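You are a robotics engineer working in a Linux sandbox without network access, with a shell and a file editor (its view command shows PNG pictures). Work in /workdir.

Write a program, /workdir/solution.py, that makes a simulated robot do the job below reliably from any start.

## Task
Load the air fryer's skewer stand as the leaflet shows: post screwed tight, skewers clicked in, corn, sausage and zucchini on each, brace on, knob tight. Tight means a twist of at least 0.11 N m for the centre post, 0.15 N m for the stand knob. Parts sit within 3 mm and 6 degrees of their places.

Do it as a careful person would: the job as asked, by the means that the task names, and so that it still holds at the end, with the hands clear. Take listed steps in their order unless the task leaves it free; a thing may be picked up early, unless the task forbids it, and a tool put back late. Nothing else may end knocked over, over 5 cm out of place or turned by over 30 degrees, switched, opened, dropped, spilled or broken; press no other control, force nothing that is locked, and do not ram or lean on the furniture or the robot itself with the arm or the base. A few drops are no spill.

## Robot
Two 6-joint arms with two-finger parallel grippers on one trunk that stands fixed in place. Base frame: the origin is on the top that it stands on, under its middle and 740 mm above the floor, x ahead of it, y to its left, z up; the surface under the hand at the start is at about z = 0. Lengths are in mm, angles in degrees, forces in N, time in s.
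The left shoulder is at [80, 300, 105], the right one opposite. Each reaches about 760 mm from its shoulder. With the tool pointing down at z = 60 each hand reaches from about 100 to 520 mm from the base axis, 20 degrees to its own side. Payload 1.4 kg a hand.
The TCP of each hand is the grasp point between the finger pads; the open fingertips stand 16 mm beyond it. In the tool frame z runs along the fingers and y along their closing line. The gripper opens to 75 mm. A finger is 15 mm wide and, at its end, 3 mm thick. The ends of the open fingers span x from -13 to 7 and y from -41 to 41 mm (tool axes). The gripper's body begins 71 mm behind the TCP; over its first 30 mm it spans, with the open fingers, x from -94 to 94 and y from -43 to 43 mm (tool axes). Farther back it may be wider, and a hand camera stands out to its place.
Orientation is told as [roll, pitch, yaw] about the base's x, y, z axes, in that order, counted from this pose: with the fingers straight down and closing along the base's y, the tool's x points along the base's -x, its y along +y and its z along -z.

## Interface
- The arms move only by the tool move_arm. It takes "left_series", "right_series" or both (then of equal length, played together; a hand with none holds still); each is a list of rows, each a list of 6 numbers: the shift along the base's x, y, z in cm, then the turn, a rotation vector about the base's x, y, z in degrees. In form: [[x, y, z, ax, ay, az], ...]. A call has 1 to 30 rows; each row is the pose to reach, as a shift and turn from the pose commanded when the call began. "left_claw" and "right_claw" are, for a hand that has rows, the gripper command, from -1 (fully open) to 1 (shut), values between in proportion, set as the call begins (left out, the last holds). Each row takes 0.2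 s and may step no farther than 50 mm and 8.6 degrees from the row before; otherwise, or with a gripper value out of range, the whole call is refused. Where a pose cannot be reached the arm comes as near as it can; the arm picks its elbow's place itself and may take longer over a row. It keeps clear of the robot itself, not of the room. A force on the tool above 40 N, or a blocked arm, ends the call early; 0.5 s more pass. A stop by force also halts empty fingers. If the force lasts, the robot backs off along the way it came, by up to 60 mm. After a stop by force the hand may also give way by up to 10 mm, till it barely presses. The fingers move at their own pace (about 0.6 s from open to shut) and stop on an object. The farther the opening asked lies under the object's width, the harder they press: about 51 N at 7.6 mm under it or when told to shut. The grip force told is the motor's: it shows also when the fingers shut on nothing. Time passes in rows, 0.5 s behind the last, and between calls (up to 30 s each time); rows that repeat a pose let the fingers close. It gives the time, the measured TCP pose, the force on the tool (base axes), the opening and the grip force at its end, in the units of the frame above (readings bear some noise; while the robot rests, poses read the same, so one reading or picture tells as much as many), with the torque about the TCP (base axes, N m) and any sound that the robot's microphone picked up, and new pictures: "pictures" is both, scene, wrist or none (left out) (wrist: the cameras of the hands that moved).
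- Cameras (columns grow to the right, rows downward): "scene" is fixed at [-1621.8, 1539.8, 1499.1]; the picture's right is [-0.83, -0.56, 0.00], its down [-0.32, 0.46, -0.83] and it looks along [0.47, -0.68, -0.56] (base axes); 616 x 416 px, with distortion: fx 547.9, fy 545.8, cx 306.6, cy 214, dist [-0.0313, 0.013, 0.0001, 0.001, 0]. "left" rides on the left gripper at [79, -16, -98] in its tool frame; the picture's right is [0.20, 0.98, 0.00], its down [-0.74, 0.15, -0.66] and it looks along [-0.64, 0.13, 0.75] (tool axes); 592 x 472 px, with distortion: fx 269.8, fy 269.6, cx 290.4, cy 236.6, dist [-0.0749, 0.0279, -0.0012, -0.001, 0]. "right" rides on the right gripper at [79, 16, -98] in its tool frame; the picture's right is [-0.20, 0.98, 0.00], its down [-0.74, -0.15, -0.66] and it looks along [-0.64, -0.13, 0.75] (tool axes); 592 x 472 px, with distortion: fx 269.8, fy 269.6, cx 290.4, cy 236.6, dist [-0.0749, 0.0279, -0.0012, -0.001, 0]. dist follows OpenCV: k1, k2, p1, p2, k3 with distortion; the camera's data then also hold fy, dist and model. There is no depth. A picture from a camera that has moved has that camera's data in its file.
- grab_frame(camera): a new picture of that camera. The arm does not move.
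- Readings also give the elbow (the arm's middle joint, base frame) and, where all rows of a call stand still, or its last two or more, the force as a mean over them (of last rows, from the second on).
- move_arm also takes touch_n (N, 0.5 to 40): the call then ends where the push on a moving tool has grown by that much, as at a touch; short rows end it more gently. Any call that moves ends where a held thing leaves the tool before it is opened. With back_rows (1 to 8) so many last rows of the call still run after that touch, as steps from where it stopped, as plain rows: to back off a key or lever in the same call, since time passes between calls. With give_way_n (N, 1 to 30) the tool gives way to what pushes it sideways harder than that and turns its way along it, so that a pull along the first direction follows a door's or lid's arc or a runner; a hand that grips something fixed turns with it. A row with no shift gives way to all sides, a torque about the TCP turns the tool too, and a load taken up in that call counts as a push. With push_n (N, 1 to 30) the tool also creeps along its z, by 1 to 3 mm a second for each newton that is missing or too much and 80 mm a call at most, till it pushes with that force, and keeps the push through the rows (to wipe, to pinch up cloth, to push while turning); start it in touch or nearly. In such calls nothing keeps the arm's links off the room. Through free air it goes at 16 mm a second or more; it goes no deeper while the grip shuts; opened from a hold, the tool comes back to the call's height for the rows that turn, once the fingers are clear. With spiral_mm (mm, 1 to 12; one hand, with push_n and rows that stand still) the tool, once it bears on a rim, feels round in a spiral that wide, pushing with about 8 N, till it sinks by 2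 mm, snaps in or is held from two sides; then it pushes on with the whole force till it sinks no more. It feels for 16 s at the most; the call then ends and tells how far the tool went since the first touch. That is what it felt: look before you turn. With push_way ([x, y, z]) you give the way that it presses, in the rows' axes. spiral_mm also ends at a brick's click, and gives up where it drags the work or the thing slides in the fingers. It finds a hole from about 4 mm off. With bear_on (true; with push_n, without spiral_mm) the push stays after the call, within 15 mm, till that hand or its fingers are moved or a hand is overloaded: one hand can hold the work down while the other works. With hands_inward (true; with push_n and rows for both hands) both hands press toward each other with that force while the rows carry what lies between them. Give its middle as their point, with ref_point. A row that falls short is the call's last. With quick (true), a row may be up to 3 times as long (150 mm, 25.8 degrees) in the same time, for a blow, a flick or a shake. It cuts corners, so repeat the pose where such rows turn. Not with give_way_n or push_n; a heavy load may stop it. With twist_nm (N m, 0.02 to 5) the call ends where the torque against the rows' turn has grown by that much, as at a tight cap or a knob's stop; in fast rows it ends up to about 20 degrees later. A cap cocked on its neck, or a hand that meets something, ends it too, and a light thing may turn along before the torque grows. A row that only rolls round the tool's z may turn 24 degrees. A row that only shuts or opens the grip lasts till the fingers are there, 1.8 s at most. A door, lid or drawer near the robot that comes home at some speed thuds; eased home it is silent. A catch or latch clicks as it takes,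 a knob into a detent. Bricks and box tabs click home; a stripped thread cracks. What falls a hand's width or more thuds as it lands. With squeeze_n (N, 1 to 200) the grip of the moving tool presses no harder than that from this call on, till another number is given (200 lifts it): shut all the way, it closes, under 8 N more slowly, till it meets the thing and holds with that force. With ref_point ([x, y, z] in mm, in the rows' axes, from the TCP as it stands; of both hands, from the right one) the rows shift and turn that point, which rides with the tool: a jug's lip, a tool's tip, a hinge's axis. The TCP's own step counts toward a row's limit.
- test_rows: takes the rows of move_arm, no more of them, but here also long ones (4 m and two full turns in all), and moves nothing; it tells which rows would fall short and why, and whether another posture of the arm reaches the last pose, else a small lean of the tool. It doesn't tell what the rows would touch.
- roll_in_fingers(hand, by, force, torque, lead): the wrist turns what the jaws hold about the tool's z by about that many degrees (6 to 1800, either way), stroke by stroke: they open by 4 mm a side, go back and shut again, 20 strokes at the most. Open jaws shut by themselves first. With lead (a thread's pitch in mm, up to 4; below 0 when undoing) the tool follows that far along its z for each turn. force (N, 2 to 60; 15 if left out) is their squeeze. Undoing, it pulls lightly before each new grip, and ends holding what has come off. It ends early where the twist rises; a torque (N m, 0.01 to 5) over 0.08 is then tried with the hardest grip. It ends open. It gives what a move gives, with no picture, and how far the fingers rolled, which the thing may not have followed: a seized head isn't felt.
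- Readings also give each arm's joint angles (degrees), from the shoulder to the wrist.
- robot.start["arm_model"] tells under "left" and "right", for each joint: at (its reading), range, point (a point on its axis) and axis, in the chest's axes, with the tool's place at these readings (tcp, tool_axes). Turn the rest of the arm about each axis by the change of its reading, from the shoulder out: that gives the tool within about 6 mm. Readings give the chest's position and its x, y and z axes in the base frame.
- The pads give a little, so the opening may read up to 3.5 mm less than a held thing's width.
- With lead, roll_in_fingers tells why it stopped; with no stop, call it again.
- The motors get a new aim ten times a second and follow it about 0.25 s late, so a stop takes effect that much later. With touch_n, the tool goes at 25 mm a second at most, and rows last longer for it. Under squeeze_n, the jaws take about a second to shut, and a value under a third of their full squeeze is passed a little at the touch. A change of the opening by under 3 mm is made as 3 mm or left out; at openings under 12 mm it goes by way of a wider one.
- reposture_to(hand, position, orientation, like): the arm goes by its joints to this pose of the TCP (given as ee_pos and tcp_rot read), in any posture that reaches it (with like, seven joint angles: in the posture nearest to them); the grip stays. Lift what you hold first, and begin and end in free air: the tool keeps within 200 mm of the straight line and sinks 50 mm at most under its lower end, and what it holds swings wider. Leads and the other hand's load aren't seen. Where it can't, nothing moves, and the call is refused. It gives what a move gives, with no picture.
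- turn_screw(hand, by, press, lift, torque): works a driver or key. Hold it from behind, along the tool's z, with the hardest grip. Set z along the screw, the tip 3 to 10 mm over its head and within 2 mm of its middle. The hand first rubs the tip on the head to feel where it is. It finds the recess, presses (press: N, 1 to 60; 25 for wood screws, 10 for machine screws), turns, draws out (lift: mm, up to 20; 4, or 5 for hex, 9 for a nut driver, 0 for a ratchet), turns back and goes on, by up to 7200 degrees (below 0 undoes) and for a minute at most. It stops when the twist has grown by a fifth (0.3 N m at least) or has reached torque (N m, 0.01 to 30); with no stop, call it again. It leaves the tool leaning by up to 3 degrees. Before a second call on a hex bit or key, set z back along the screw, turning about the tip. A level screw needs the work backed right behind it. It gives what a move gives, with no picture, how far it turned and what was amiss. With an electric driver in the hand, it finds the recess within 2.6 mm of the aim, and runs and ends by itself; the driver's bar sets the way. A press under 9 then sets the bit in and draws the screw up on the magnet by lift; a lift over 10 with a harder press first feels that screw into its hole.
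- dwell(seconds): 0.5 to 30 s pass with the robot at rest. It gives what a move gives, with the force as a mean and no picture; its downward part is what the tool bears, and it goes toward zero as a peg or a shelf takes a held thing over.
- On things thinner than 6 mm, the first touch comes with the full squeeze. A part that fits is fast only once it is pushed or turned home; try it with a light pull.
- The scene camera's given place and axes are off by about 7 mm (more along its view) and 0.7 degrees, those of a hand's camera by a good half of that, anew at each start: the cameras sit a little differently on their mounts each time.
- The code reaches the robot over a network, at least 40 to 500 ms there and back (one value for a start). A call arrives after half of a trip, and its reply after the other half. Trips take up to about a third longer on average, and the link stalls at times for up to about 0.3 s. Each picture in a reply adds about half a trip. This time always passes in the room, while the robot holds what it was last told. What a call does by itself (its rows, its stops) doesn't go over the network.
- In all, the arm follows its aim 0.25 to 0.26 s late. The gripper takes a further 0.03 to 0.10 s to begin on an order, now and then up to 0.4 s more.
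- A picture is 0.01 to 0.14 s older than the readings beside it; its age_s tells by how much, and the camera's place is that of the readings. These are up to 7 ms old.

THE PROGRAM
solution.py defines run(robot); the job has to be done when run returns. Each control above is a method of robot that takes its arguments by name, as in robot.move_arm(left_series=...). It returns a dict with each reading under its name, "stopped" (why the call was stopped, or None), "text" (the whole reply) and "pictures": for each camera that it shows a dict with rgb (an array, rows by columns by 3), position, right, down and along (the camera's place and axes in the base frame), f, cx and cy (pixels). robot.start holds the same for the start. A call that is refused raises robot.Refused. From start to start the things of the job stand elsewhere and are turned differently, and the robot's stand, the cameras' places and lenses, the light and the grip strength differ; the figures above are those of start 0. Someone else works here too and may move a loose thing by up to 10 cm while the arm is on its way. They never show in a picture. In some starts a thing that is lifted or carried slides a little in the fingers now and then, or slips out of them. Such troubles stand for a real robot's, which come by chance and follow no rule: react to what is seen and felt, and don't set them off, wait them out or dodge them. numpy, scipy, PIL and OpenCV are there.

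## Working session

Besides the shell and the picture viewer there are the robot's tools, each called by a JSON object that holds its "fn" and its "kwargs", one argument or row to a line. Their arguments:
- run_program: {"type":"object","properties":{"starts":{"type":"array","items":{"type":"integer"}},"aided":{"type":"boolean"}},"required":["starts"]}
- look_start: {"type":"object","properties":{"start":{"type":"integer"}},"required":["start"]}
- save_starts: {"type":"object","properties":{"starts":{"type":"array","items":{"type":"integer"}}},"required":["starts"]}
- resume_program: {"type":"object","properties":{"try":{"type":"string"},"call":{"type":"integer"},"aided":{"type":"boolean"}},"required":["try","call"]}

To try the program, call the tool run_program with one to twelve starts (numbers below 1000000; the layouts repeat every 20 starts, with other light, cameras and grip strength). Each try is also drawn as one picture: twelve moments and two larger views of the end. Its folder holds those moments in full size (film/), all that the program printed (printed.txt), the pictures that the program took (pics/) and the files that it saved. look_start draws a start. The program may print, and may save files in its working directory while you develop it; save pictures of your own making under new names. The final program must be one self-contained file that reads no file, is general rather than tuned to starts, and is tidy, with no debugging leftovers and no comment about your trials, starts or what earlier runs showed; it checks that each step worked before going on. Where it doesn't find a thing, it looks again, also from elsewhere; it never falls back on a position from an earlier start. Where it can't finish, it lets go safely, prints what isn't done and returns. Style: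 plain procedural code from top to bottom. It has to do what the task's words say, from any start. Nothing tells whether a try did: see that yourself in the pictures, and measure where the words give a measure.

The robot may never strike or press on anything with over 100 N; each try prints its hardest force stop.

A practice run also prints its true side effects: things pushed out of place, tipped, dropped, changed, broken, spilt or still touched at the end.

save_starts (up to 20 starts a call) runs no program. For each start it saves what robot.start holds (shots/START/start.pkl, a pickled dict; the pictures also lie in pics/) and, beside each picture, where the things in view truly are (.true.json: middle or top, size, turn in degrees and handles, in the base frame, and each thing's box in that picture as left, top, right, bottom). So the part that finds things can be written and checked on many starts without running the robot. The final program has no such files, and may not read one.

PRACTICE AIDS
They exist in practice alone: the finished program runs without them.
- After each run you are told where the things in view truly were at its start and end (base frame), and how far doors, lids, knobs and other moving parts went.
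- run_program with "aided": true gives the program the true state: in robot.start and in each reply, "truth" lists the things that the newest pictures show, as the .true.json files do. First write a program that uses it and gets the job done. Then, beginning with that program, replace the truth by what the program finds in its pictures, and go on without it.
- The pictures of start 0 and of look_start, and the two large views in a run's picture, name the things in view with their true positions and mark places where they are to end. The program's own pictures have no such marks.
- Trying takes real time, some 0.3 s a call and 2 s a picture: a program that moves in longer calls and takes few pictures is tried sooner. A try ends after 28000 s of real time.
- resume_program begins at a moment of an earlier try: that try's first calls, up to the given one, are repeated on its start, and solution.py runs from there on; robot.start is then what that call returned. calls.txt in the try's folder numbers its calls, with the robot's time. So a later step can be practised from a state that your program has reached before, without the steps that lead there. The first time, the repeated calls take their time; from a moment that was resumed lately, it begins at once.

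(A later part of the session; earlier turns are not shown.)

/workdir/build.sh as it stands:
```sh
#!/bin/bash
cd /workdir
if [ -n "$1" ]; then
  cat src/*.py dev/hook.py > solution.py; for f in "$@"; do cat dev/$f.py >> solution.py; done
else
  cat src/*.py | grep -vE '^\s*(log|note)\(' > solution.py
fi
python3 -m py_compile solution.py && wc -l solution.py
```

{"fn": "run_program", "kwargs": {
  "starts": [208,209,212,214,215,216,218,219],
  "aided": true
}}

```text
start 208: the program ran to its end; ended at 2122 s after 936 calls; force stops 0; side effects: none; picture: runs/036_start208/film.png
truly, at the start (base frame, mm): drip dish middle [295.0, -15.0, 9.0], turned -79.0 degrees; corn wheel middle [258.0, -189.0, 19.0], turned -84.0 degrees; corn wheel middle [340.0, -410.0, 9.0], turned 11.0 degrees; corn wheel middle [316.0, -260.0, 19.0], turned 83.0 degrees; sausage piece middle [327.0, -188.0, 19.0], turned 53.0 degrees; sausage piece middle [388.0, -248.0, 19.0], turned 10.0 degrees; zucchini round middle [255.0, -261.0, 19.0], turned -70.0 degrees; zucchini round middle [327.0, -331.0, 19.0], turned 113.0 degrees; zucchini round middle [394.0, -189.0, 19.0], turned 172.0 degrees; three-armed brace middle [262.0, 296.0, 16.0], turned -6.0 degrees; centre post middle [370.0, 159.0, 66.0], turned -90.0 degrees; skewer middle [370.0, 291.0, 61.0], turned -90.0 degrees; skewer middle [370.0, 247.0, 61.0], turned -90.0 degrees; skewer middle [370.0, 203.0, 61.0], turned -90.0 degrees; vegetable board middle [325.0, -260.0, 5.0], turned -90.0 degrees; skewer board middle [320.0, 225.0, 12.0], turned -90.0 degrees
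truly, at the end (base frame, mm): drip dish middle [296.0, -15.0, 9.0], turned -79.0 degrees; corn wheel middle [280.0, -64.0, 39.0], turned -55.0 degrees; corn wheel middle [263.0, 24.0, 39.0], turned -169.0 degrees; corn wheel middle [347.0, -5.0, 39.0], turned 112.0 degrees; sausage piece middle [262.0, 24.0, 57.0], turned 19.0 degrees; sausage piece middle [279.0, -63.0, 57.0], turned -110.0 degrees; zucchini round middle [263.0, 24.0, 75.0], turned 100.0 degrees; zucchini round middle [348.0, -5.0, 75.0], turned 161.0 degrees; zucchini round middle [280.0, -64.0, 75.0], turned -178.0 degrees; three-armed brace middle [309.0, -12.0, 96.0], turned -79.0 degrees; centre post middle [296.0, -15.0, 61.0], turned -61.0 degrees; skewer middle [262.0, 24.0, 56.0], turned -77.0 degrees; skewer middle [279.0, -64.0, 56.0], turned -148.0 degrees; skewer middle [347.0, -6.0, 56.0], turned -48.0 degrees; stand knob middle [296.0, -15.0, 111.0], turned 106.0 degrees; vegetable board middle [325.0, -260.0, 5.0], turned -90.0 degrees
[1391 c618] zucchini: the zucchini is not where it was
[2115 c933] The skewer stand is loaded.

start 209: the program ran to its end; ended at 2205 s after 944 calls; force stops 0; side effects: none; picture: runs/036_start209/film.png
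truly, at the start (base frame, mm): drip dish middle [320.0, -10.0, 9.0], turned -90.0 degrees; corn wheel middle [258.0, -189.0, 19.0], turned -84.0 degrees; corn wheel middle [295.0, -421.0, 9.0], turned -97.0 degrees; corn wheel middle [328.0, -265.0, 19.0], turned -89.0 degrees; sausage piece middle [327.0, -188.0, 19.0], turned 53.0 degrees; sausage piece middle [393.0, -261.0, 19.0], turned -93.0 degrees; zucchini round middle [255.0, -261.0, 19.0], turned -70.0 degrees; zucchini round middle [399.0, -201.0, 19.0], turned -47.0 degrees; zucchini round middle [396.0, -134.0, 15.0], turned -174.0 degrees; three-armed brace middle [254.0, 306.0, 16.0], turned 69.0 degrees; centre post middle [370.0, 159.0, 66.0], turned -90.0 degrees; skewer middle [370.0, 291.0, 61.0], turned -90.0 degrees; skewer middle [370.0, 247.0, 61.0], turned -90.0 degrees; skewer middle [370.0, 203.0, 61.0], turned -90.0 degrees; stand knob middle [423.0, 127.0, 15.0], turned 4.0 degrees; vegetable board middle [325.0, -260.0, 5.0], turned -90.0 degrees
truly, at the end (base frame, mm): drip dish middle [320.0, -9.0, 9.0], turned -90.0 degrees; corn wheel middle [295.0, -54.0, 39.0], turned -25.0 degrees; corn wheel middle [295.0, 37.0, 39.0], turned 63.0 degrees; corn wheel middle [373.0, -8.0, 39.0], turned -89.0 degrees; sausage piece middle [294.0, -53.0, 57.0], turned 60.0 degrees; sausage piece middle [295.0, 36.0, 57.0], turned -73.0 degrees; zucchini round middle [294.0, 37.0, 75.0], turned -9.0 degrees; zucchini round middle [373.0, -8.0, 75.0], turned -36.0 degrees; zucchini round middle [294.0, -54.0, 75.0], turned -164.0 degrees; three-armed brace middle [334.0, -10.0, 96.0], turned -91.0 degrees; centre post middle [320.0, -9.0, 61.0], turned -60.0 degrees; skewer middle [295.0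, 36.0, 56.0], turned -68.0 degrees; skewer middle [294.0, -54.0, 56.0], turned -168.0 degrees; skewer middle [372.0, -9.0, 56.0], turned -20.0 degrees; stand knob middle [320.0, -9.0, 111.0], turned -27.0 degrees; vegetable board middle [325.0, -260.0, 5.0], turned -90.0 degrees
[2198 c941] The skewer stand is loaded.

start 212: the program ran to its end; ended at 2029 s after 899 calls; force stops 0; side effects: none; picture: runs/036_start212/film.png
truly, at the start (base frame, mm): drip dish middle [320.0, 54.0, 9.0], turned -93.0 degrees; corn wheel middle [258.0, -139.0, 19.0], turned -84.0 degrees; corn wheel middle [428.0, -346.0, 14.0], turned 12.0 degrees; corn wheel middle [296.0, -287.0, 19.0], turned -176.0 degrees; sausage piece middle [173.0, -313.0, 9.0], turned -13.0 degrees; sausage piece middle [327.0, -138.0, 19.0], turned 53.0 degrees; sausage piece middle [393.0, -211.0, 19.0], turned -93.0 degrees; zucchini round middle [255.0, -211.0, 19.0], turned -70.0 degrees; zucchini round middle [313.0, -371.0, 9.0], turned 133.0 degrees; zucchini round middle [418.0, -90.0, 17.0], turned -106.0 degrees; three-armed brace middle [274.0, 356.0, 16.0], turned -167.0 degrees; centre post middle [370.0, 209.0, 66.0], turned -90.0 degrees; skewer middle [370.0, 341.0, 61.0], turned -90.0 degrees; skewer middle [370.0, 297.0, 61.0], turned -90.0 degrees; skewer middle [370.0, 253.0, 61.0], turned -90.0 degrees; skewer board middle [320.0, 275.0, 12.0], turned -90.0 degrees
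truly, at the end (base frame, mm): drip dish middle [320.0, 54.0, 9.0], turned -93.0 degrees; corn wheel middle [373.0, 52.0, 39.0], turned -127.0 degrees; corn wheel middle [293.0, 10.0, 39.0], turned 137.0 degrees; corn wheel middle [297.0, 101.0, 40.0], turned -135.0 degrees; sausage piece middle [292.0, 12.0, 57.0], turned -4.0 degrees; sausage piece middle [372.0, 51.0, 57.0], turned 61.0 degrees; sausage piece middle [297.0, 100.0, 58.0], turned -20.0 degrees; zucchini round middle [372.0, 52.0, 75.0], turned -52.0 degrees; zucchini round middle [297.0, 101.0, 76.0], turned -137.0 degrees; zucchini round middle [293.0, 10.0, 75.0], turned -116.0 degrees; three-armed brace middle [313.0, 44.0, 96.0], turned 146.0 degrees; centre post middle [320.0, 54.0, 61.0], turned -51.0 degrees; skewer middle [292.0, 10.0, 56.0], turned 179.0 degrees; skewer middle [297.0, 101.0, 57.0], turned 158.0 degrees; stand knob middle [320.0, 54.0, 111.0], turned 138.0 degrees; skewer board middle [320.0, 275.0, 12.0], turned -90.0 degrees
[2022 c896] The skewer stand is loaded.

start 214: the program ran to its end; ended at 2275 s after 851 calls; force stops 0; side effects: none; picture: runs/036_start214/film.png
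truly, at the start (base frame, mm): drip dish middle [315.0, 8.0, 9.0], turned -85.0 degrees; corn wheel middle [258.0, -189.0, 19.0], turned -84.0 degrees; corn wheel middle [358.0, -289.0, 19.0], turned 100.0 degrees; corn wheel middle [426.0, -336.0, 19.0], turned -105.0 degrees; sausage piece middle [327.0, -188.0, 19.0], turned 53.0 degrees; sausage piece middle [298.0, -349.0, 19.0], turned 156.0 degrees; zucchini round middle [255.0, -261.0, 19.0], turned -70.0 degrees; zucchini round middle [321.0, -428.0, 9.0], turned -44.0 degrees; zucchini round middle [393.0, -149.0, 19.0], turned -35.0 degrees; three-armed brace middle [293.0, 255.0, 16.0], turned -90.0 degrees; centre post middle [370.0, 159.0, 66.0], turned -90.0 degrees; skewer middle [370.0, 291.0, 61.0], turned -90.0 degrees; skewer middle [370.0, 247.0, 61.0], turned -90.0 degrees; skewer middle [370.0, 203.0, 61.0], turned -90.0 degrees; vegetable board middle [325.0, -260.0, 5.0], turned -90.0 degrees; skewer board middle [320.0, 225.0, 12.0], turned -90.0 degrees
truly, at the end (base frame, mm): drip dish middle [315.0, 8.0, 9.0], turned -85.0 degrees; corn wheel middle [294.0, -38.0, 39.0], turned -19.0 degrees; corn wheel middle [368.0, 14.0, 39.0], turned 114.0 degrees; corn wheel middle [285.0, 51.0, 39.0], turned 79.0 degrees; sausage piece middle [294.0, -38.0, 57.0], turned -19.0 degrees; sausage piece middle [368.0, 13.0, 57.0], turned 86.0 degrees; sausage piece middle [286.0, 51.0, 57.0], turned -16.0 degrees; zucchini round middle [286.0, 52.0, 75.0], turned -12.0 degrees; zucchini round middle [294.0, -38.0, 75.0], turned 10.0 degrees; zucchini round middle [368.0, 14.0, 75.0], turned -44.0 degrees; three-armed brace middle [329.0, 10.0, 96.0], turned -85.0 degrees; centre post middle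 [315.0, 8.0, 61.0], turned -45.0 degrees; skewer middle [285.0, 51.0, 56.0], turned -65.0 degrees; skewer middle [294.0, -39.0, 56.0], turned -152.0 degrees; skewer middle [367.0, 13.0, 56.0], turned -55.0 degrees; stand knob middle [315.0, 8.0, 111.0], turned 114.0 degrees
[2266 c848] The skewer stand is loaded.

start 215: the program ran to its end; ended at 2463 s after 1023 calls; force stops 0; side effects: none; picture: runs/036_start215/film.png
truly, at the start (base frame, mm): drip dish middle [256.0, -84.0, 9.0], turned -93.0 degrees; corn wheel middle [208.0, -239.0, 19.0], turned -84.0 degrees; corn wheel middle [315.0, -460.0, 9.0], turned 22.0 degrees; corn wheel middle [283.0, -339.0, 19.0], turned 20.0 degrees; sausage piece middle [277.0, -238.0, 19.0], turned 53.0 degrees; sausage piece middle [364.0, -297.0, 19.0], turned 118.0 degrees; zucchini round middle [391.0, -456.0, 9.0], turned -102.0 degrees; zucchini round middle [337.0, -218.0, 19.0], turned -82.0 degrees; three-armed brace middle [215.0, 311.0, 11.0], turned 18.0 degrees; skewer middle [320.0, 241.0, 61.0], turned -90.0 degrees; skewer middle [320.0, 197.0, 61.0], turned -90.0 degrees; skewer middle [320.0, 153.0, 61.0], turned -90.0 degrees; stand knob middle [360.0, 112.0, 19.0], turned 179.0 degrees; vegetable board middle [275.0, -310.0, 5.0], turned -90.0 degrees; skewer board middle [270.0, 175.0, 12.0], turned -90.0 degrees; skewer stand leaflet middle [505.0, -54.0, 133.0], turned -91.0 degrees
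truly, at the end (base frame, mm): drip dish middle [256.0, -84.0, 9.0], turned -93.0 degrees; corn wheel middle [227.0, -128.0, 39.0], turned -28.0 degrees; corn wheel middle [234.0, -38.0, 39.0], turned 160.0 degrees; corn wheel middle [309.0, -88.0, 39.0], turned 57.0 degrees; sausage piece middle [232.0, -38.0, 57.0], turned 70.0 degrees; sausage piece middle [308.0, -88.0, 57.0], turned 20.0 degrees; sausage piece middle [227.0, -128.0, 57.0], turned 164.0 degrees; zucchini round middle [232.0, -38.0, 75.0], turned 30.0 degrees; zucchini round middle [307.0, -87.0, 75.0], turned -36.0 degrees; zucchini round middle [228.0, -129.0, 75.0], turned -134.0 degrees; three-armed brace middle [250.0, -73.0, 96.0], turned 27.0 degrees; centre post middle [256.0, -84.0, 61.0], turned -70.0 degrees; skewer middle [233.0, -38.0, 56.0], turned -53.0 degrees; skewer middle [228.0, -127.0, 56.0], turned -132.0 degrees; skewer middle [308.0, -87.0, 56.0], turned -12.0 degrees; stand knob middle [256.0, -84.0, 111.0], turned 121.0 degrees
[950 c405] corn: the corn is not where it was
[1673 c712] zucchini: it slipped out of the fingers
[2455 c1020] The skewer stand is loaded.

start 216: the program ran to its end; ended at 2500 s after 935 calls; force stops 0; side effects: none; picture: runs/036_start216/film.png
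truly, at the start (base frame, mm): drip dish middle [275.0, -71.0, 9.0], turned -89.0 degrees; corn wheel middle [369.0, -351.0, 19.0], turned -58.0 degrees; sausage piece middle [286.0, -234.0, 19.0], turned 54.0 degrees; sausage piece middle [304.0, -438.0, 14.0], turned -7.0 degrees; zucchini round middle [215.0, -308.0, 19.0], turned -69.0 degrees; zucchini round middle [287.0, -378.0, 19.0], turned 114.0 degrees; zucchini round middle [366.0, -214.0, 19.0], turned -162.0 degrees; centre post middle [320.0, 109.0, 66.0], turned -90.0 degrees; skewer middle [320.0, 241.0, 61.0], turned -90.0 degrees; skewer middle [320.0, 197.0, 61.0], turned -90.0 degrees; stand knob middle [364.0, 97.0, 19.0], turned 167.0 degrees; vegetable board middle [285.0, -306.0, 5.0], turned -89.0 degrees; skewer board middle [270.0, 175.0, 12.0], turned -90.0 degrees; skewer stand leaflet middle [525.0, -75.0, 133.0], turned -87.0 degrees; basil plant middle [575.0, -661.0, 125.0], turned -90.0 degrees
truly, at the end (base frame, mm): drip dish middle [274.0, -71.0, 9.0], turned -89.0 degrees; corn wheel middle [249.0, -116.0, 39.0], turned -156.0 degrees; corn wheel middle [325.0, -70.0, 39.0], turned -101.0 degrees; corn wheel middle [247.0, -26.0, 39.0], turned 42.0 degrees; sausage piece middle [248.0, -26.0, 57.0], turned -158.0 degrees; sausage piece middle [249.0, -115.0, 57.0], turned 129.0 degrees; zucchini round middle [249.0, -26.0, 75.0], turned 34.0 degrees; zucchini round middle [325.0, -70.0, 75.0], turned 153.0 degrees; zucchini round middle [249.0, -115.0, 75.0], turned -175.0 degrees; three-armed brace middle [288.0, -70.0, 96.0], turned -89.0 degrees; centre post middle [274.0, -71.0, 61.0], turned -61.0 degrees; skewer middle [248.0, -26.0, 56.0], turned -74.0 degrees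; skewer middle [249.0, -116.0, 56.0], turned -150.0 degrees; skewer middle [326.0, -70.0, 56.0], turned -49.0 degrees; stand knob middle [274.0, -71.0, 111.0], turned 115.0 degrees; vegetable board middle [285.0, -306.0, 5.0], turned -89.0 degrees
[832 c321] skewer: the skewer is not seen in the fingers
[2490 c932] The skewer stand is loaded.

start 218: the program ran to its end; ended at 2471 s after 1004 calls; force stops 0; side effects: none; picture: runs/036_start218/film.png
truly, at the start (base frame, mm): drip dish middle [265.0, 69.0, 9.0], turned -90.0 degrees; corn wheel middle [208.0, -139.0, 19.0], turned -84.0 degrees; corn wheel middle [357.0, -335.0, 16.0], turned -79.0 degrees; sausage piece middle [277.0, -138.0, 19.0], turned 53.0 degrees; sausage piece middle [286.0, -321.0, 19.0], turned -148.0 degrees; zucchini round middle [122.0, -84.0, 9.0], turned 177.0 degrees; zucchini round middle [254.0, -230.0, 19.0], turned -82.0 degrees; zucchini round middle [360.0, -88.0, 17.0], turned -167.0 degrees; three-armed brace middle [214.0, 384.0, 15.0], turned 145.0 degrees; centre post middle [329.0, 215.0, 66.0], turned -88.0 degrees; skewer middle [324.0, 347.0, 61.0], turned -88.0 degrees; skewer middle [325.0, 303.0, 61.0], turned -88.0 degrees; skewer middle [327.0, 259.0, 61.0], turned -88.0 degrees; skewer board middle [276.0, 279.0, 12.0], turned -88.0 degrees; vegetable board middle [275.0, -210.0, 5.0], turned -90.0 degrees; skewer stand leaflet middle [531.0, 69.0, 133.0], turned -84.0 degrees
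truly, at the end (base frame, mm): drip dish middle [265.0, 69.0, 9.0], turned -90.0 degrees; corn wheel middle [240.0, 114.0, 39.0], turned -17.0 degrees; corn wheel middle [318.0, 70.0, 39.0], turned 154.0 degrees; corn wheel middle [239.0, 25.0, 39.0], turned 8.0 degrees; sausage piece middle [239.0, 25.0, 57.0], turned 164.0 degrees; sausage piece middle [240.0, 116.0, 57.0], turned 96.0 degrees; sausage piece middle [318.0, 70.0, 57.0], turned -122.0 degrees; zucchini round middle [239.0, 116.0, 75.0], turned -163.0 degrees; zucchini round middle [318.0, 69.0, 75.0], turned -43.0 degrees; zucchini round middle [239.0, 25.0, 75.0], turned -118.0 degrees; three-armed brace middle [258.0, 81.0, 96.0], turned 30.0 degrees; centre post middle [265.0, 69.0, 61.0], turned -58.0 degrees; skewer middle [239.0, 24.0, 56.0], turned -167.0 degrees; skewer middle [240.0, 115.0, 56.0], turned 27.0 degrees; stand knob middle [265.0, 69.0, 111.0], turned 167.0 degrees; skewer board middle [276.0, 280.0, 12.0], turned -88.0 degrees
[2463 c1001] The skewer stand is loaded.

start 219: the program ran to its end; ended at 2031 s after 872 calls; force stops 0; side effects: none; picture: runs/036_start219/film.png
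truly, at the start (base frame, mm): drip dish middle [311.0, -16.0, 9.0], turned -87.0 degrees; corn wheel middle [258.0, -189.0, 19.0], turned -84.0 degrees; corn wheel middle [323.0, -259.0, 19.0], turned -132.0 degrees; corn wheel middle [445.0, -327.0, 16.0], turned 138.0 degrees; sausage piece middle [327.0, -188.0, 19.0], turned 53.0 degrees; sausage piece middle [424.0, -246.0, 19.0], turned -21.0 degrees; zucchini round middle [387.0, -433.0, 9.0], turned 112.0 degrees; zucchini round middle [394.0, -189.0, 19.0], turned 172.0 degrees; three-armed brace middle [356.0, 382.0, 6.0], turned -92.0 degrees; centre post middle [370.0, 159.0, 66.0], turned -90.0 degrees; skewer middle [370.0, 291.0, 61.0], turned -90.0 degrees; skewer middle [370.0, 247.0, 61.0], turned -90.0 degrees; skewer middle [370.0, 203.0, 61.0], turned -90.0 degrees; vegetable board middle [325.0, -260.0, 5.0], turned -90.0 degrees; skewer board middle [320.0, 225.0, 12.0], turned -90.0 degrees; skewer stand leaflet middle [565.0, 25.0, 133.0], turned -93.0 degrees
truly, at the end (base frame, mm): drip dish middle [311.0, -16.0, 9.0], turned -88.0 degrees; corn wheel middle [284.0, 29.0, 39.0], turned -22.0 degrees; corn wheel middle [287.0, -61.0, 39.0], turned -138.0 degrees; sausage piece middle [284.0, 29.0, 57.0], turned 99.0 degrees; sausage piece middle [287.0, -61.0, 57.0], turned -46.0 degrees; zucchini round middle [364.0, -14.0, 75.0], turned -48.0 degrees; zucchini round middle [285.0, 28.0, 75.0], turned 176.0 degrees; zucchini round middle [288.0, -62.0, 75.0], turned -145.0 degrees; three-armed brace middle [324.0, -16.0, 96.0], turned -88.0 degrees; centre post middle [311.0, -16.0, 61.0], turned -55.0 degrees; skewer middle [287.0, -62.0, 56.0], turned -163.0 degrees; skewer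 middle [284.0, 28.0, 56.0], turned 150.0 degrees; skewer middle [363.0, -14.0, 56.0], turned -67.0 degrees; stand knob middle [311.0, -16.0, 111.0], turned 135.0 degrees; vegetable board middle [325.0, -260.0, 5.0], turned -90.0 degrees; skewer board middle [318.0, 226.0, 12.0], turned -90.0 degrees
[2023 c869] The skewer stand is loaded.
```

```bash
cd /workdir && ls runs | tail -10 && wc -l solution.py && diff -rq src src_036; for s in 208 209 212 214 215 216 218 219; do echo $s $(grep -c EXC runs/036_start$s/printed.txt) $(grep "real" runs/036_start$s/log.txt | tail -1); done; grep -h " more " runs/036_start208/log.txt | cut -c1-90 | tail -24
```

```text
035_start186
035_start187
036_start208
036_start209
036_start212
036_start214
036_start215
036_start216
036_start218
036_start219
2189 solution.py
208 0 [2122 c936] real 3384
209 0 [2205 c944] real 3500
212 0 [2029 c899] real 3449
214 0 [2275 c851] real 3571
215 0 [2463 c1023] real 3727
216 0 [2500 c935] real 3791
218 0 [2471 c1004] real 3761
219 0 [2031 c872] real 3333
[488 c206] more 0.22 [-0.52 -2.38  3.85 -0.82 -0.07 -6.94] dq [ 0.03  0.63  1.04 -1.03 -0.
[488 c207] more 0.25 [-0.6  -2.56  3.85 -0.88 -0.11 -9.05] dq [ 0.01  0.68  0.96 -0.92 -0.
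[489 c208] more 0.24 [ -0.97  -2.65   3.85  -0.92  -0.01 -11.16] dq [ 0.03  0.7   0.94 -0.
[490 c209] more 0.35 [ -0.89  -2.68   3.85  -0.91   0.01 -12.47] dq [ 0.08  0.66  0.99 -0.
[491 c210] more 0.36 [ -1.08  -2.41   3.74  -0.88   0.17 -14.28] dq [ 0.16  0.63  1.01 -0.
[491 c211] more 0.3 [ -1.26  -2.67   3.64  -0.94   0.14 -16.58] dq [ 0.12  0.65  0.96 -0.8
[492 c212] more 0.33 [ -1.29  -3.05   3.74  -1.     0.11 -18.99] dq [ 0.1   0.64  1.   -0.
[493 c213] more 0.26 [ -1.11  -3.06   3.64  -0.98   0.14 -20.89] dq [ 0.15  0.58  1.05 -0.
[494 c214] more 0.24 [ -1.31  -3.31   3.74  -1.05   0.11 -22.89] dq [ 0.13  0.62  1.02 -0.
[494 c215] more 0.37 [ -1.68  -3.66   3.74  -1.12   0.08 -24.39] dq [ 0.09  0.64  0.99 -0.
[495 c216] more 0.3 [ -1.71  -3.79   3.73  -1.11   0.1  -26.19] dq [ 0.11  0.57  1.09 -0.7
[496 c217] more 0.45 [ -1.82  -4.07   3.84  -1.23   0.16 -27.81] dq [ 0.17  0.62  1.04 -0.
[497 c218] more 0.49 [ -2.09  -4.39   3.94  -1.31   0.14 -29.51] dq [ 0.15  0.64  1.03 -0.
[506 c224] more 0.19 [-1.83 -0.16 -0.33  0.12  0.38 65.21] dq [-0.02  0.13  0.87 -1.18  0.
[507 c225] more 0.18 [-1.92 -0.29 -0.53  0.04  0.4  63.59] dq [-0.04  0.2   0.72 -1.09  0.
[508 c226] more 0.38 [-1.83 -0.22 -0.43  0.05  0.39 62.79] dq [-0.02  0.21  0.74 -1.33  0.
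[509 c227] more 0.54 [-1.92 -0.14 -0.43  0.1   0.49 61.29] dq [ 0.03  0.22  0.72 -1.4   0.
[2107 c923] more 0.2 [ 1.4   0.23 -1.86 -0.05  0.02 35.26] dq [ 0.18 -0.3   1.4  -1.65 -0.
[2108 c924] more 0.3 [ 1.28  0.21 -1.95 -0.17 -0.   33.92] dq [ 0.12 -0.28  1.34 -1.71 -0.
[2108 c925] more 0.29 [ 0.36 -0.   -1.96 -0.22 -0.08 32.22] dq [-0.07 -0.33  1.41 -1.82 -0
[2109 c926] more 0.32 [ 0.76 -0.01 -2.06 -0.21  0.05 30.58] dq [ 0.04 -0.35  1.43 -1.86 -0
[2110 c927] more 0.37 [ 0.71 -0.26 -1.95 -0.11 -0.02 28.91] dq [-0.01 -0.56  1.76 -2.15 -0
[2111 c928] more 0.43 [ 0.06 -0.36 -1.96 -0.16  0.04 26.78] dq [-0.08 -0.48  1.64 -2.01 -0
[2111 c929] more 0.44 [ 0.62 -0.37 -1.84 -0.2   0.1  24.94] dq [ 0.02 -0.43  1.59 -1.95 -0
```

View /workdir/runs/036_start215/film.png

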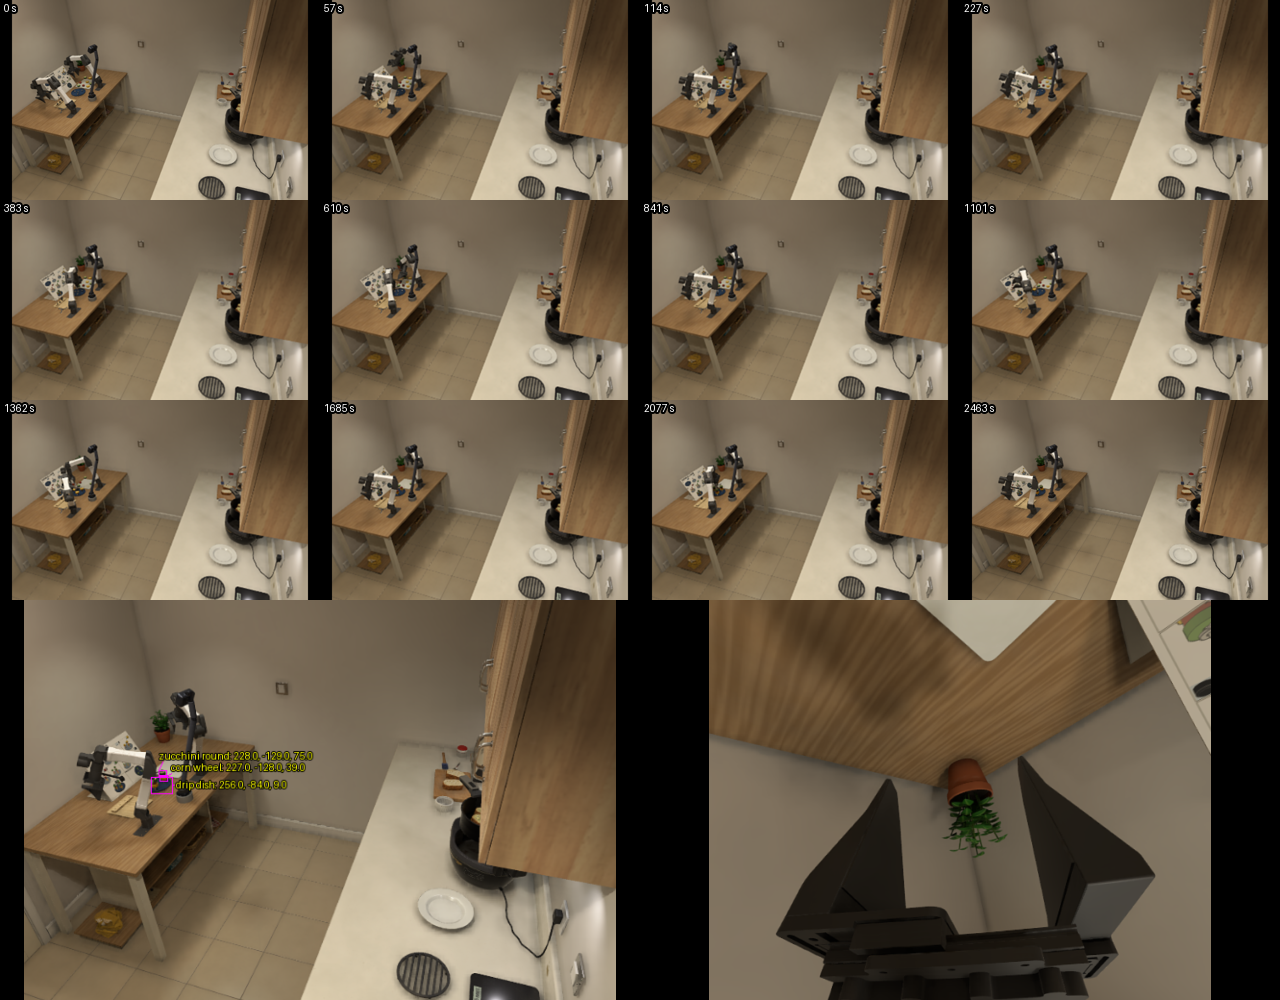

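```bash
cd /workdir && grep -n -B8 -A22 "not seen in the fingers" runs/036_start216/log.txt | cut -c1-200; ./build.sh; python3 dev/names.py; grep -nE "\b(log|note|open|pickle|truth)\b" solution.py | grep -v "np.log" | cut -c1-160; cp solution.py solution_clean_037.py
```

```text
231-[820 c316] hold skewer 0.19 0.13 [ -0.25  -6.35 -27.02   0.     0.    -0.32]
232-[820 c316] held skewer 0.41 0.19 [249.14 -26.75  24.8 ] lean 0.3 h 9.8 | true [250. -26.  73.] z 24.0 tilt 1 yaw -79.0
233-[820 c316] slid skewer [-2.93  5.33  3.08  0.    0.    0.01]
234-[820 c316] offset [-3.59  6.09 16.59  0.45  0.11 -0.03] change [-5.69  1.3   3.77  0.04 -0.46 -0.05]
235-[832 c320] own stand dish 0.82 [279.89 -77.12   0.13] lean 0.1 h -0.1 | true [279. -76.   9.] z 0.0 tilt 0 yaw -89.0
236-[832 c321] side stand dish 0.81 [277.13 -75.63   0.47] lean 0.5 h -0.4 | true [279. -76.   9.] z 0.0 tilt 0 yaw -89.0
237-[832 c321] hold skewer 0.19 0.19 [-0.01 -0.01 -0.01  0.    0.    0.  ]
238-[832 c321] held skewer 0.38 0.19 [253.11 -33.81  22.56] lean 0.3 h 9.6 | true [252. -32.  71.] z 23.0 tilt 0 yaw -78.0
239:[832 c321] PRINT skewer: the skewer is not seen in the fingers
240-[832 c321] CHECKPOINT 0321_recover_skewer call 321
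241-[860 c331] CHECKPOINT 0331_mount_skewer call 331
242-[860 c331] real 1321 mem 379
243-[878 c339] own stand dish 0.82 [279.4  -77.22   0.07] lean 0.1 h -0.2 | true [279. -76.   9.] z 0.0 tilt 0 yaw -89.0
244-[878 c340] side stand dish 0.76 [277.87 -74.62  -0.26] lean 0.2 h 0.2 | true [279. -76.   9.] z 0.0 tilt 0 yaw -89.0
245-[878 c340] hold skewer 0.23 0.23 [-0. -0.  0. -0. -0.  0.]
246-[878 c340] held skewer 0.58 0.23 [253.64 -31.37  41.95] lean 0.2 h 10.2 | true [254. -30.  90.] z 42.0 tilt 0 yaw -76.0
247-[878 c340] slid skewer [ 0.38 -0.25 -0.18  0.    0.   -0.12]
248-[878 c340] offset [ 0.23  0.63 33.97 -0.09 -0.04  0.35] change [ 6.04 -0.44 17.98  0.13  0.1   0.32]
249-[892 c344] own stand dish 0.85 [281.27 -76.47   0.46] lean 0.1 h 0.1 | true [279. -76.   9.] z 0.0 tilt 0 yaw -89.0
250-[892 c345] side stand dish 0.79 [277.84 -75.11  -0.3 ] lean 0.2 h 0.2 | true [279. -76.   9.] z 0.0 tilt 0 yaw -89.0
251-[892 c345] hold skewer 0.16 0.17 [ 0.08 -0.15 -0.15 -0.   -0.    0.  ]
252-[892 c345] held skewer 0.46 0.16 [253.74 -32.41  23.49] lean 0.1 h 10.0 | true [252. -32.  71.] z 23.0 tilt 0 yaw -76.0
253-[892 c345] slid skewer [-0.1  -0.01 -0.03 -0.   -0.   -0.01]
254-[892 c345] offset [-1.62 -0.72 15.16  0.04  0.02 -0.09] change [ 0.19  1.75  0.1  -0.04 -0.04 -0.08]
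255-[913 c350] enter [-0.08 -0.28  2.71  0.1  -0.15  0.28] dq [-0.14  0.01  0.4  -0.45 -0.31 -0.33] F [2.9, -3.9, 2.2] T [0.06, 0.11, 0.07] w 2.9 g 55.8
256-[922 c353] push 6 [-0.23  0.98  0.3   0.13  0.05 -0.09] dq [0.05 1.52 0.84 1.91 0.04 0.1 ] F [-2.9, 3.0, 1.7] T [-0.04, -0.04, 0.04] w 2.9 g 56.0
257-[924 c354] push 11 [-1.14  1.21 -0.48  0.07 -0.07 -0.25] dq [-0.09  3.11  1.8   3.14 -0.06  0.14] F [0.3, 0.7, 9.5] T [-0.09, -0.08, 0.01] w 2.9 g 55.7
258-[926 c355]   !! move_arm None {'heard': 'snap'} []
259-[926 c355] push 16 [-0.46  2.14 -1.85  0.38 -0.05 -0.01] dq [ 0.02  4.22  3.    4.2  -0.19  0.03] F [-0.5, 1.1, 14.6] T [0.11, -0.03, -0.02] w 2.9 g 56.5
260-[934 c359] inspect skewer 0.62 0.48 -0.67 [254.34 -30.94   6.91] lean 0.3 h -0.1 | true [253. -31.  56.] z 8.0 tilt 0 yaw -74.0
261-[934 c359] CHECKPOINT 0359_mount_skewer call 359
2041 solution.py
unused globals ['run']
attrs never read ['number']
305:    """The outline of the open fingers as the hand's own camera sees it."""
333:    """A note of a thing; its number tells it from all others."""
1496:    """Takes an open hand over the thing of that kind that it can grip best; gives the arm, the thing and the grip.
1535:    """Brings an open hand over a thing that it has seen there and can get down to; gives the arm, thing and goal."""
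```

{"fn": "run_program", "kwargs": {
  "starts": [300,301,302,303,304,305,306,307],
  "aided": false
}}

```text
start 300: the program ran to its end; ended at 2036 s after 898 calls; force stops 0; side effects: none; picture: runs/037_start300/film.png
truly, at the start (base frame, mm): drip dish middle [273.0, 49.0, 9.0], turned -93.0 degrees; corn wheel middle [208.0, -139.0, 19.0], turned -84.0 degrees; corn wheel middle [288.0, -381.0, 9.0], turned -127.0 degrees; corn wheel middle [390.0, -266.0, 18.0], turned -87.0 degrees; sausage piece middle [277.0, -138.0, 19.0], turned 53.0 degrees; sausage piece middle [335.0, -192.0, 19.0], turned 80.0 degrees; zucchini round middle [205.0, -211.0, 19.0], turned -70.0 degrees; zucchini round middle [271.0, -248.0, 19.0], turned -86.0 degrees; zucchini round middle [374.0, -98.0, 19.0], turned 116.0 degrees; three-armed brace middle [243.0, 305.0, 16.0], turned -90.0 degrees; centre post middle [320.0, 209.0, 66.0], turned -90.0 degrees; skewer middle [320.0, 341.0, 61.0], turned -90.0 degrees; skewer middle [320.0, 297.0, 61.0], turned -90.0 degrees; skewer middle [320.0, 253.0, 61.0], turned -90.0 degrees; skewer board middle [270.0, 275.0, 12.0], turned -90.0 degrees; vegetable board middle [275.0, -210.0, 5.0], turned -90.0 degrees
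truly, at the end (base frame, mm): drip dish middle [274.0, 49.0, 9.0], turned -93.0 degrees; corn wheel middle [251.0, 96.0, 39.0], turned -29.0 degrees; corn wheel middle [326.0, 47.0, 39.0], turned -101.0 degrees; corn wheel middle [246.0, 6.0, 39.0], turned 21.0 degrees; sausage piece middle [247.0, 6.0, 57.0], turned 142.0 degrees; sausage piece middle [251.0, 96.0, 57.0], turned 98.0 degrees; sausage piece middle [326.0, 47.0, 57.0], turned 76.0 degrees; zucchini round middle [250.0, 96.0, 75.0], turned -5.0 degrees; zucchini round middle [326.0, 46.0, 75.0], turned -81.0 degrees; zucchini round middle [246.0, 6.0, 75.0], turned -127.0 degrees; three-armed brace middle [287.0, 49.0, 96.0], turned -93.0 degrees; centre post middle [274.0, 49.0, 61.0], turned -53.0 degrees; skewer middle [326.0, 46.0, 56.0], turned 166.0 degrees; skewer middle [246.0, 5.0, 56.0], turned 176.0 degrees; skewer middle [251.0, 95.0, 56.0], turned 18.0 degrees; stand knob middle [274.0, 49.0, 111.0], turned 134.0 degrees
The skewer stand is loaded.

start 301: the program ran to its end; ended at 2128 s after 883 calls; force stops 0; side effects: none; picture: runs/037_start301/film.png
truly, at the start (base frame, mm): drip dish middle [269.0, 0.0, 9.0], turned -91.0 degrees; corn wheel middle [208.0, -189.0, 19.0], turned -84.0 degrees; corn wheel middle [268.0, -431.0, 9.0], turned -130.0 degrees; corn wheel middle [307.0, -328.0, 19.0], turned 81.0 degrees; sausage piece middle [277.0, -188.0, 19.0], turned 53.0 degrees; sausage piece middle [396.0, -286.0, 15.0], turned 83.0 degrees; zucchini round middle [205.0, -261.0, 19.0], turned -70.0 degrees; zucchini round middle [336.0, -414.0, 9.0], turned -11.0 degrees; zucchini round middle [355.0, -140.0, 18.0], turned -2.0 degrees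; three-armed brace middle [246.0, 372.0, 9.0], turned 87.0 degrees; skewer middle [320.0, 291.0, 61.0], turned -90.0 degrees; skewer middle [320.0, 247.0, 61.0], turned -90.0 degrees; stand knob middle [370.0, 127.0, 15.0], turned -96.0 degrees; vegetable board middle [275.0, -260.0, 5.0], turned -90.0 degrees; skewer board middle [270.0, 225.0, 12.0], turned -90.0 degrees; skewer stand leaflet middle [530.0, 26.0, 133.0], turned -85.0 degrees
truly, at the end (base frame, mm): drip dish middle [270.0, 0.0, 9.0], turned -91.0 degrees; corn wheel middle [242.0, -44.0, 39.0], turned -25.0 degrees; corn wheel middle [321.0, 0.0, 39.0], turned -90.0 degrees; corn wheel middle [245.0, 47.0, 39.0], turned -161.0 degrees; sausage piece middle [246.0, 46.0, 57.0], turned -141.0 degrees; sausage piece middle [321.0, 0.0, 57.0], turned 86.0 degrees; sausage piece middle [244.0, -43.0, 57.0], turned -149.0 degrees; zucchini round middle [322.0, 0.0, 75.0], turned -26.0 degrees; zucchini round middle [245.0, 46.0, 75.0], turned 140.0 degrees; zucchini round middle [244.0, -43.0, 75.0], turned -14.0 degrees; three-armed brace middle [264.0, 12.0, 96.0], turned 28.0 degrees; centre post middle [270.0, 0.0, 61.0], turned -60.0 degrees; skewer middle [243.0, -44.0, 56.0], turned -179.0 degrees; skewer middle [245.0, 46.0, 56.0], turned 148.0 degrees; skewer middle [322.0, -1.0, 56.0], turned -50.0 degrees; stand knob middle [270.0, 0.0, 111.0], turned -104.0 degrees
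The skewer stand is loaded.

start 302: the program ran to its end; ended at 2862 s after 1082 calls; force stops 0; side effects: none; picture: runs/037_start302/film.png
truly, at the start (base frame, mm): drip dish middle [298.0, -79.0, 9.0], turned -95.0 degrees; corn wheel middle [364.0, -455.0, 9.0], turned -43.0 degrees; corn wheel middle [332.0, -381.0, 19.0], turned 82.0 degrees; sausage piece middle [261.0, -456.0, 9.0], turned 22.0 degrees; sausage piece middle [346.0, -231.0, 19.0], turned 65.0 degrees; sausage piece middle [320.0, -314.0, 19.0], turned -111.0 degrees; zucchini round middle [443.0, -453.0, 9.0], turned -93.0 degrees; zucchini round middle [427.0, -228.0, 19.0], turned 57.0 degrees; three-armed brace middle [272.0, 248.0, 16.0], turned -126.0 degrees; centre post middle [370.0, 109.0, 66.0], turned -90.0 degrees; skewer middle [370.0, 241.0, 61.0], turned -90.0 degrees; skewer middle [370.0, 197.0, 61.0], turned -90.0 degrees; skewer middle [370.0, 153.0, 61.0], turned -90.0 degrees; stand knob middle [415.0, 72.0, 15.0], turned 109.0 degrees; vegetable board middle [325.0, -310.0, 5.0], turned -90.0 degrees; skewer board middle [320.0, 175.0, 12.0], turned -90.0 degrees
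truly, at the end (base frame, mm): drip dish middle [381.0, -35.0, 9.0], turned -95.0 degrees; corn wheel middle [352.0, -77.0, 39.0], turned -71.0 degrees; corn wheel middle [358.0, 11.0, 39.0], turned 138.0 degrees; corn wheel middle [434.0, -39.0, 39.0], turned 146.0 degrees; sausage piece middle [352.0, -78.0, 57.0], turned 147.0 degrees; sausage piece middle [360.0, 12.0, 57.0], turned 70.0 degrees; sausage piece middle [434.0, -39.0, 57.0], turned -90.0 degrees; zucchini round middle [434.0, -40.0, 75.0], turned -26.0 degrees; zucchini round middle [359.0, 11.0, 75.0], turned -52.0 degrees; zucchini round middle [352.0, -77.0, 75.0], turned 29.0 degrees; three-armed brace middle [394.0, -37.0, 96.0], turned -94.0 degrees; centre post middle [381.0, -35.0, 61.0], turned -37.0 degrees; skewer middle [433.0, -40.0, 56.0], turned -52.0 degrees; skewer middle [351.0, -78.0, 56.0], turned -104.0 degrees; skewer middle [359.0, 12.0, 56.0], turned 23.0 degrees; stand knob middle [381.0, -35.0, 111.0], turned 159.0 degrees
getting ready: the dish has been moved
The skewer stand is loaded.

start 303: the program ran to its end; ended at 2286 s after 878 calls; force stops 0; side effects: none; picture: runs/037_start303/film.png
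truly, at the start (base frame, mm): drip dish middle [302.0, 19.0, 9.0], turned -92.0 degrees; corn wheel middle [162.0, -75.0, 9.0], turned 138.0 degrees; corn wheel middle [330.0, -217.0, 19.0], turned 35.0 degrees; corn wheel middle [249.0, -376.0, 9.0], turned -47.0 degrees; sausage piece middle [327.0, -138.0, 19.0], turned 53.0 degrees; sausage piece middle [395.0, -277.0, 19.0], turned -177.0 degrees; zucchini round middle [255.0, -211.0, 19.0], turned -70.0 degrees; zucchini round middle [385.0, -382.0, 9.0], turned 147.0 degrees; zucchini round middle [394.0, -139.0, 19.0], turned 172.0 degrees; three-armed brace middle [293.0, 305.0, 16.0], turned -90.0 degrees; centre post middle [370.0, 209.0, 66.0], turned -90.0 degrees; skewer middle [370.0, 341.0, 61.0], turned -90.0 degrees; skewer middle [370.0, 297.0, 61.0], turned -90.0 degrees; skewer middle [370.0, 253.0, 61.0], turned -90.0 degrees; stand knob middle [424.0, 206.0, 15.0], turned 35.0 degrees; skewer board middle [320.0, 275.0, 12.0], turned -90.0 degrees
truly, at the end (base frame, mm): drip dish middle [302.0, 19.0, 9.0], turned -92.0 degrees; corn wheel middle [355.0, 19.0, 39.0], turned 78.0 degrees; corn wheel middle [275.0, -24.0, 39.0], turned 72.0 degrees; corn wheel middle [279.0, 65.0, 39.0], turned 112.0 degrees; sausage piece middle [275.0, -24.0, 57.0], turned -60.0 degrees; sausage piece middle [279.0, 67.0, 57.0], turned -108.0 degrees; zucchini round middle [275.0, -24.0, 75.0], turned -63.0 degrees; zucchini round middle [355.0, 18.0, 75.0], turned -156.0 degrees; zucchini round middle [278.0, 67.0, 75.0], turned -128.0 degrees; three-armed brace middle [316.0, 19.0, 96.0], turned -93.0 degrees; centre post middle [302.0, 19.0, 61.0], turned -59.0 degrees; skewer middle [354.0,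 17.0, 56.0], turned 168.0 degrees; skewer middle [275.0, -24.0, 56.0], turned 179.0 degrees; skewer middle [278.0, 66.0, 56.0], turned 27.0 degrees; stand knob middle [302.0, 19.0, 111.0], turned -42.0 degrees; skewer board middle [320.0, 275.0, 12.0], turned -90.0 degrees
The skewer stand is loaded.

start 304: the program ran to its end; ended at 1992 s after 857 calls; force stops 0; side effects: none; picture: runs/037_start304/film.png
truly, at the start (base frame, mm): drip dish middle [323.0, 1.0, 9.0], turned -89.0 degrees; corn wheel middle [182.0, -127.0, 9.0], turned -27.0 degrees; corn wheel middle [294.0, -402.0, 9.0], turned -135.0 degrees; corn wheel middle [436.0, -385.0, 15.0], turned 150.0 degrees; sausage piece middle [327.0, -188.0, 19.0], turned 53.0 degrees; sausage piece middle [400.0, -311.0, 19.0], turned 24.0 degrees; zucchini round middle [255.0, -261.0, 19.0], turned -70.0 degrees; zucchini round middle [327.0, -331.0, 19.0], turned 113.0 degrees; zucchini round middle [409.0, -176.0, 19.0], turned -171.0 degrees; three-armed brace middle [272.0, 281.0, 16.0], turned -173.0 degrees; centre post middle [370.0, 159.0, 66.0], turned -90.0 degrees; skewer middle [370.0, 291.0, 61.0], turned -90.0 degrees; skewer middle [370.0, 247.0, 61.0], turned -90.0 degrees; skewer middle [370.0, 203.0, 61.0], turned -90.0 degrees; vegetable board middle [325.0, -260.0, 5.0], turned -90.0 degrees; skewer board middle [320.0, 225.0, 12.0], turned -90.0 degrees
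truly, at the end (base frame, mm): drip dish middle [323.0, 1.0, 9.0], turned -90.0 degrees; corn wheel middle [297.0, 46.0, 39.0], turned -7.0 degrees; corn wheel middle [298.0, -44.0, 39.0], turned 16.0 degrees; corn wheel middle [376.0, 1.0, 39.0], turned -141.0 degrees; sausage piece middle [298.0, -43.0, 57.0], turned 83.0 degrees; sausage piece middle [298.0, 46.0, 57.0], turned 133.0 degrees; sausage piece middle [374.0, 1.0, 57.0], turned 43.0 degrees; zucchini round middle [298.0, 45.0, 75.0], turned -1.0 degrees; zucchini round middle [375.0, 1.0, 75.0], turned 162.0 degrees; zucchini round middle [298.0, -44.0, 75.0], turned -153.0 degrees; three-armed brace middle [317.0, 12.0, 96.0], turned 30.0 degrees; centre post middle [323.0, 1.0, 61.0], turned -60.0 degrees; skewer middle [375.0, 1.0, 56.0], turned -168.0 degrees; skewer middle [297.0, 46.0, 56.0], turned -55.0 degrees; skewer middle [297.0, -44.0, 56.0], turned -168.0 degrees; stand knob middle [323.0, 1.0, 111.0], turned 130.0 degrees
The skewer stand is loaded.

start 305: the program ran to its end; ended at 2055 s after 883 calls; force stops 0; side effects: none; picture: runs/037_start305/film.png
truly, at the start (base frame, mm): drip dish middle [307.0, 81.0, 9.0], turned -87.0 degrees; corn wheel middle [258.0, -89.0, 19.0], turned -84.0 degrees; corn wheel middle [323.0, -159.0, 19.0], turned -132.0 degrees; corn wheel middle [420.0, -165.0, 19.0], turned 40.0 degrees; sausage piece middle [205.0, -284.0, 9.0], turned 72.0 degrees; sausage piece middle [327.0, -88.0, 19.0], turned 53.0 degrees; sausage piece middle [439.0, -308.0, 9.0], turned -54.0 degrees; zucchini round middle [255.0, -161.0, 19.0], turned -70.0 degrees; zucchini round middle [309.0, -288.0, 15.0], turned 178.0 degrees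; zucchini round middle [420.0, -60.0, 19.0], turned -140.0 degrees; three-armed brace middle [250.0, 416.0, 18.0], turned 173.0 degrees; centre post middle [370.0, 259.0, 66.0], turned -90.0 degrees; skewer middle [370.0, 391.0, 61.0], turned -90.0 degrees; skewer middle [370.0, 347.0, 61.0], turned -90.0 degrees; skewer middle [370.0, 303.0, 61.0], turned -90.0 degrees; stand knob middle [377.0, 213.0, 15.0], turned 17.0 degrees
truly, at the end (base frame, mm): drip dish middle [308.0, 81.0, 9.0], turned -87.0 degrees; corn wheel middle [278.0, 124.0, 39.0], turned -31.0 degrees; corn wheel middle [360.0, 85.0, 39.0], turned -127.0 degrees; corn wheel middle [284.0, 36.0, 39.0], turned 14.0 degrees; sausage piece middle [284.0, 36.0, 57.0], turned 64.0 degrees; sausage piece middle [360.0, 85.0, 57.0], turned 17.0 degrees; sausage piece middle [280.0, 125.0, 57.0], turned 56.0 degrees; zucchini round middle [360.0, 85.0, 75.0], turned -66.0 degrees; zucchini round middle [285.0, 36.0, 75.0], turned 0.0 degrees; zucchini round middle [279.0, 125.0, 75.0], turned -85.0 degrees; three-armed brace middle [301.0, 70.0, 96.0], turned 153.0 degrees; centre post middle [308.0, 81.0, 61.0], turned -45.0 degrees; skewer middle [359.0, 84.0, 56.0], turned -175.0 degrees; skewer middle [279.0, 125.0, 56.0], turned -58.0 degrees; skewer middle [284.0, 35.0, 56.0], turned -164.0 degrees; stand knob middle [308.0, 81.0, 111.0], turned 60.0 degrees
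zucchini: the right arm cannot reach that far
The skewer stand is loaded.

start 306: the program ran to its end; ended at 2186 s after 893 calls; force stops 0; side effects: none; picture: runs/037_start306/film.png
truly, at the start (base frame, mm): drip dish middle [248.0, -114.0, 9.0], turned -90.0 degrees; corn wheel middle [319.0, -411.0, 19.0], turned -89.0 degrees; corn wheel middle [364.0, -496.0, 14.0], turned 126.0 degrees; sausage piece middle [395.0, -381.0, 15.0], turned 27.0 degrees; zucchini round middle [344.0, -289.0, 19.0], turned 172.0 degrees; centre post middle [320.0, 59.0, 66.0], turned -90.0 degrees; vegetable board middle [275.0, -360.0, 5.0], turned -90.0 degrees; skewer board middle [270.0, 125.0, 12.0], turned -90.0 degrees; skewer stand leaflet middle [530.0, -101.0, 133.0], turned -89.0 degrees; paprika shaker middle [309.0, 226.0, -309.0], turned -98.0 degrees
truly, at the end (base frame, mm): drip dish middle [248.0, -114.0, 9.0], turned -91.0 degrees; corn wheel middle [222.0, -157.0, 39.0], turned 23.0 degrees; corn wheel middle [223.0, -68.0, 39.0], turned 28.0 degrees; corn wheel middle [301.0, -114.0, 39.0], turned -115.0 degrees; sausage piece middle [223.0, -67.0, 57.0], turned -60.0 degrees; sausage piece middle [301.0, -115.0, 57.0], turned 11.0 degrees; sausage piece middle [222.0, -158.0, 57.0], turned 117.0 degrees; zucchini round middle [223.0, -68.0, 75.0], turned 17.0 degrees; zucchini round middle [221.0, -157.0, 75.0], turned 134.0 degrees; zucchini round middle [301.0, -114.0, 75.0], turned -149.0 degrees; three-armed brace middle [261.0, -113.0, 96.0], turned -90.0 degrees; centre post middle [248.0, -114.0, 61.0], turned -62.0 degrees; skewer middle [300.0, -115.0, 56.0], turned -82.0 degrees; skewer middle [223.0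, -68.0, 56.0], turned -72.0 degrees; skewer middle [221.0, -158.0, 56.0], turned -112.0 degrees; stand knob middle [248.0, -114.0, 111.0], turned 106.0 degrees
The skewer stand is loaded.

start 307: the program ran to its end; ended at 2166 s after 854 calls; force stops 0; side effects: none; picture: runs/037_start307/film.png
truly, at the start (base frame, mm): drip dish middle [324.0, -15.0, 9.0], turned -98.0 degrees; corn wheel middle [258.0, -189.0, 19.0], turned -84.0 degrees; corn wheel middle [329.0, -338.0, 19.0], turned -31.0 degrees; corn wheel middle [320.0, -414.0, 9.0], turned 160.0 degrees; sausage piece middle [229.0, -391.0, 14.0], turned 127.0 degrees; sausage piece middle [327.0, -188.0, 19.0], turned 53.0 degrees; sausage piece middle [403.0, -251.0, 19.0], turned -43.0 degrees; zucchini round middle [434.0, -411.0, 9.0], turned -44.0 degrees; zucchini round middle [408.0, -182.0, 19.0], turned -23.0 degrees; three-armed brace middle [271.0, 294.0, 16.0], turned 31.0 degrees; centre post middle [370.0, 159.0, 66.0], turned -90.0 degrees; skewer middle [370.0, 291.0, 61.0], turned -90.0 degrees; skewer middle [370.0, 247.0, 61.0], turned -90.0 degrees; skewer middle [370.0, 203.0, 61.0], turned -90.0 degrees; vegetable board middle [325.0, -260.0, 5.0], turned -90.0 degrees; skewer board middle [320.0, 225.0, 12.0], turned -90.0 degrees
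truly, at the end (base frame, mm): drip dish middle [324.0, -15.0, 9.0], turned -98.0 degrees; corn wheel middle [293.0, -56.0, 39.0], turned -81.0 degrees; corn wheel middle [375.0, -21.0, 39.0], turned 40.0 degrees; corn wheel middle [304.0, 33.0, 39.0], turned -29.0 degrees; sausage piece middle [293.0, -57.0, 57.0], turned -92.0 degrees; sausage piece middle [304.0, 34.0, 57.0], turned 125.0 degrees; sausage piece middle [376.0, -21.0, 57.0], turned -20.0 degrees; zucchini round middle [376.0, -21.0, 75.0], turned -39.0 degrees; zucchini round middle [304.0, 33.0, 75.0], turned 60.0 degrees; zucchini round middle [293.0, -55.0, 75.0], turned 30.0 degrees; three-armed brace middle [319.0, -3.0, 96.0], turned 24.0 degrees; centre post middle [324.0, -15.0, 61.0], turned -56.0 degrees; skewer middle [292.0, -56.0, 56.0], turned 174.0 degrees; skewer middle [304.0, 33.0, 56.0], turned 13.0 degrees; skewer middle [375.0, -22.0, 56.0], turned -78.0 degrees; stand knob middle [324.0, -15.0, 111.0], turned 101.0 degrees
The skewer stand is loaded.
```

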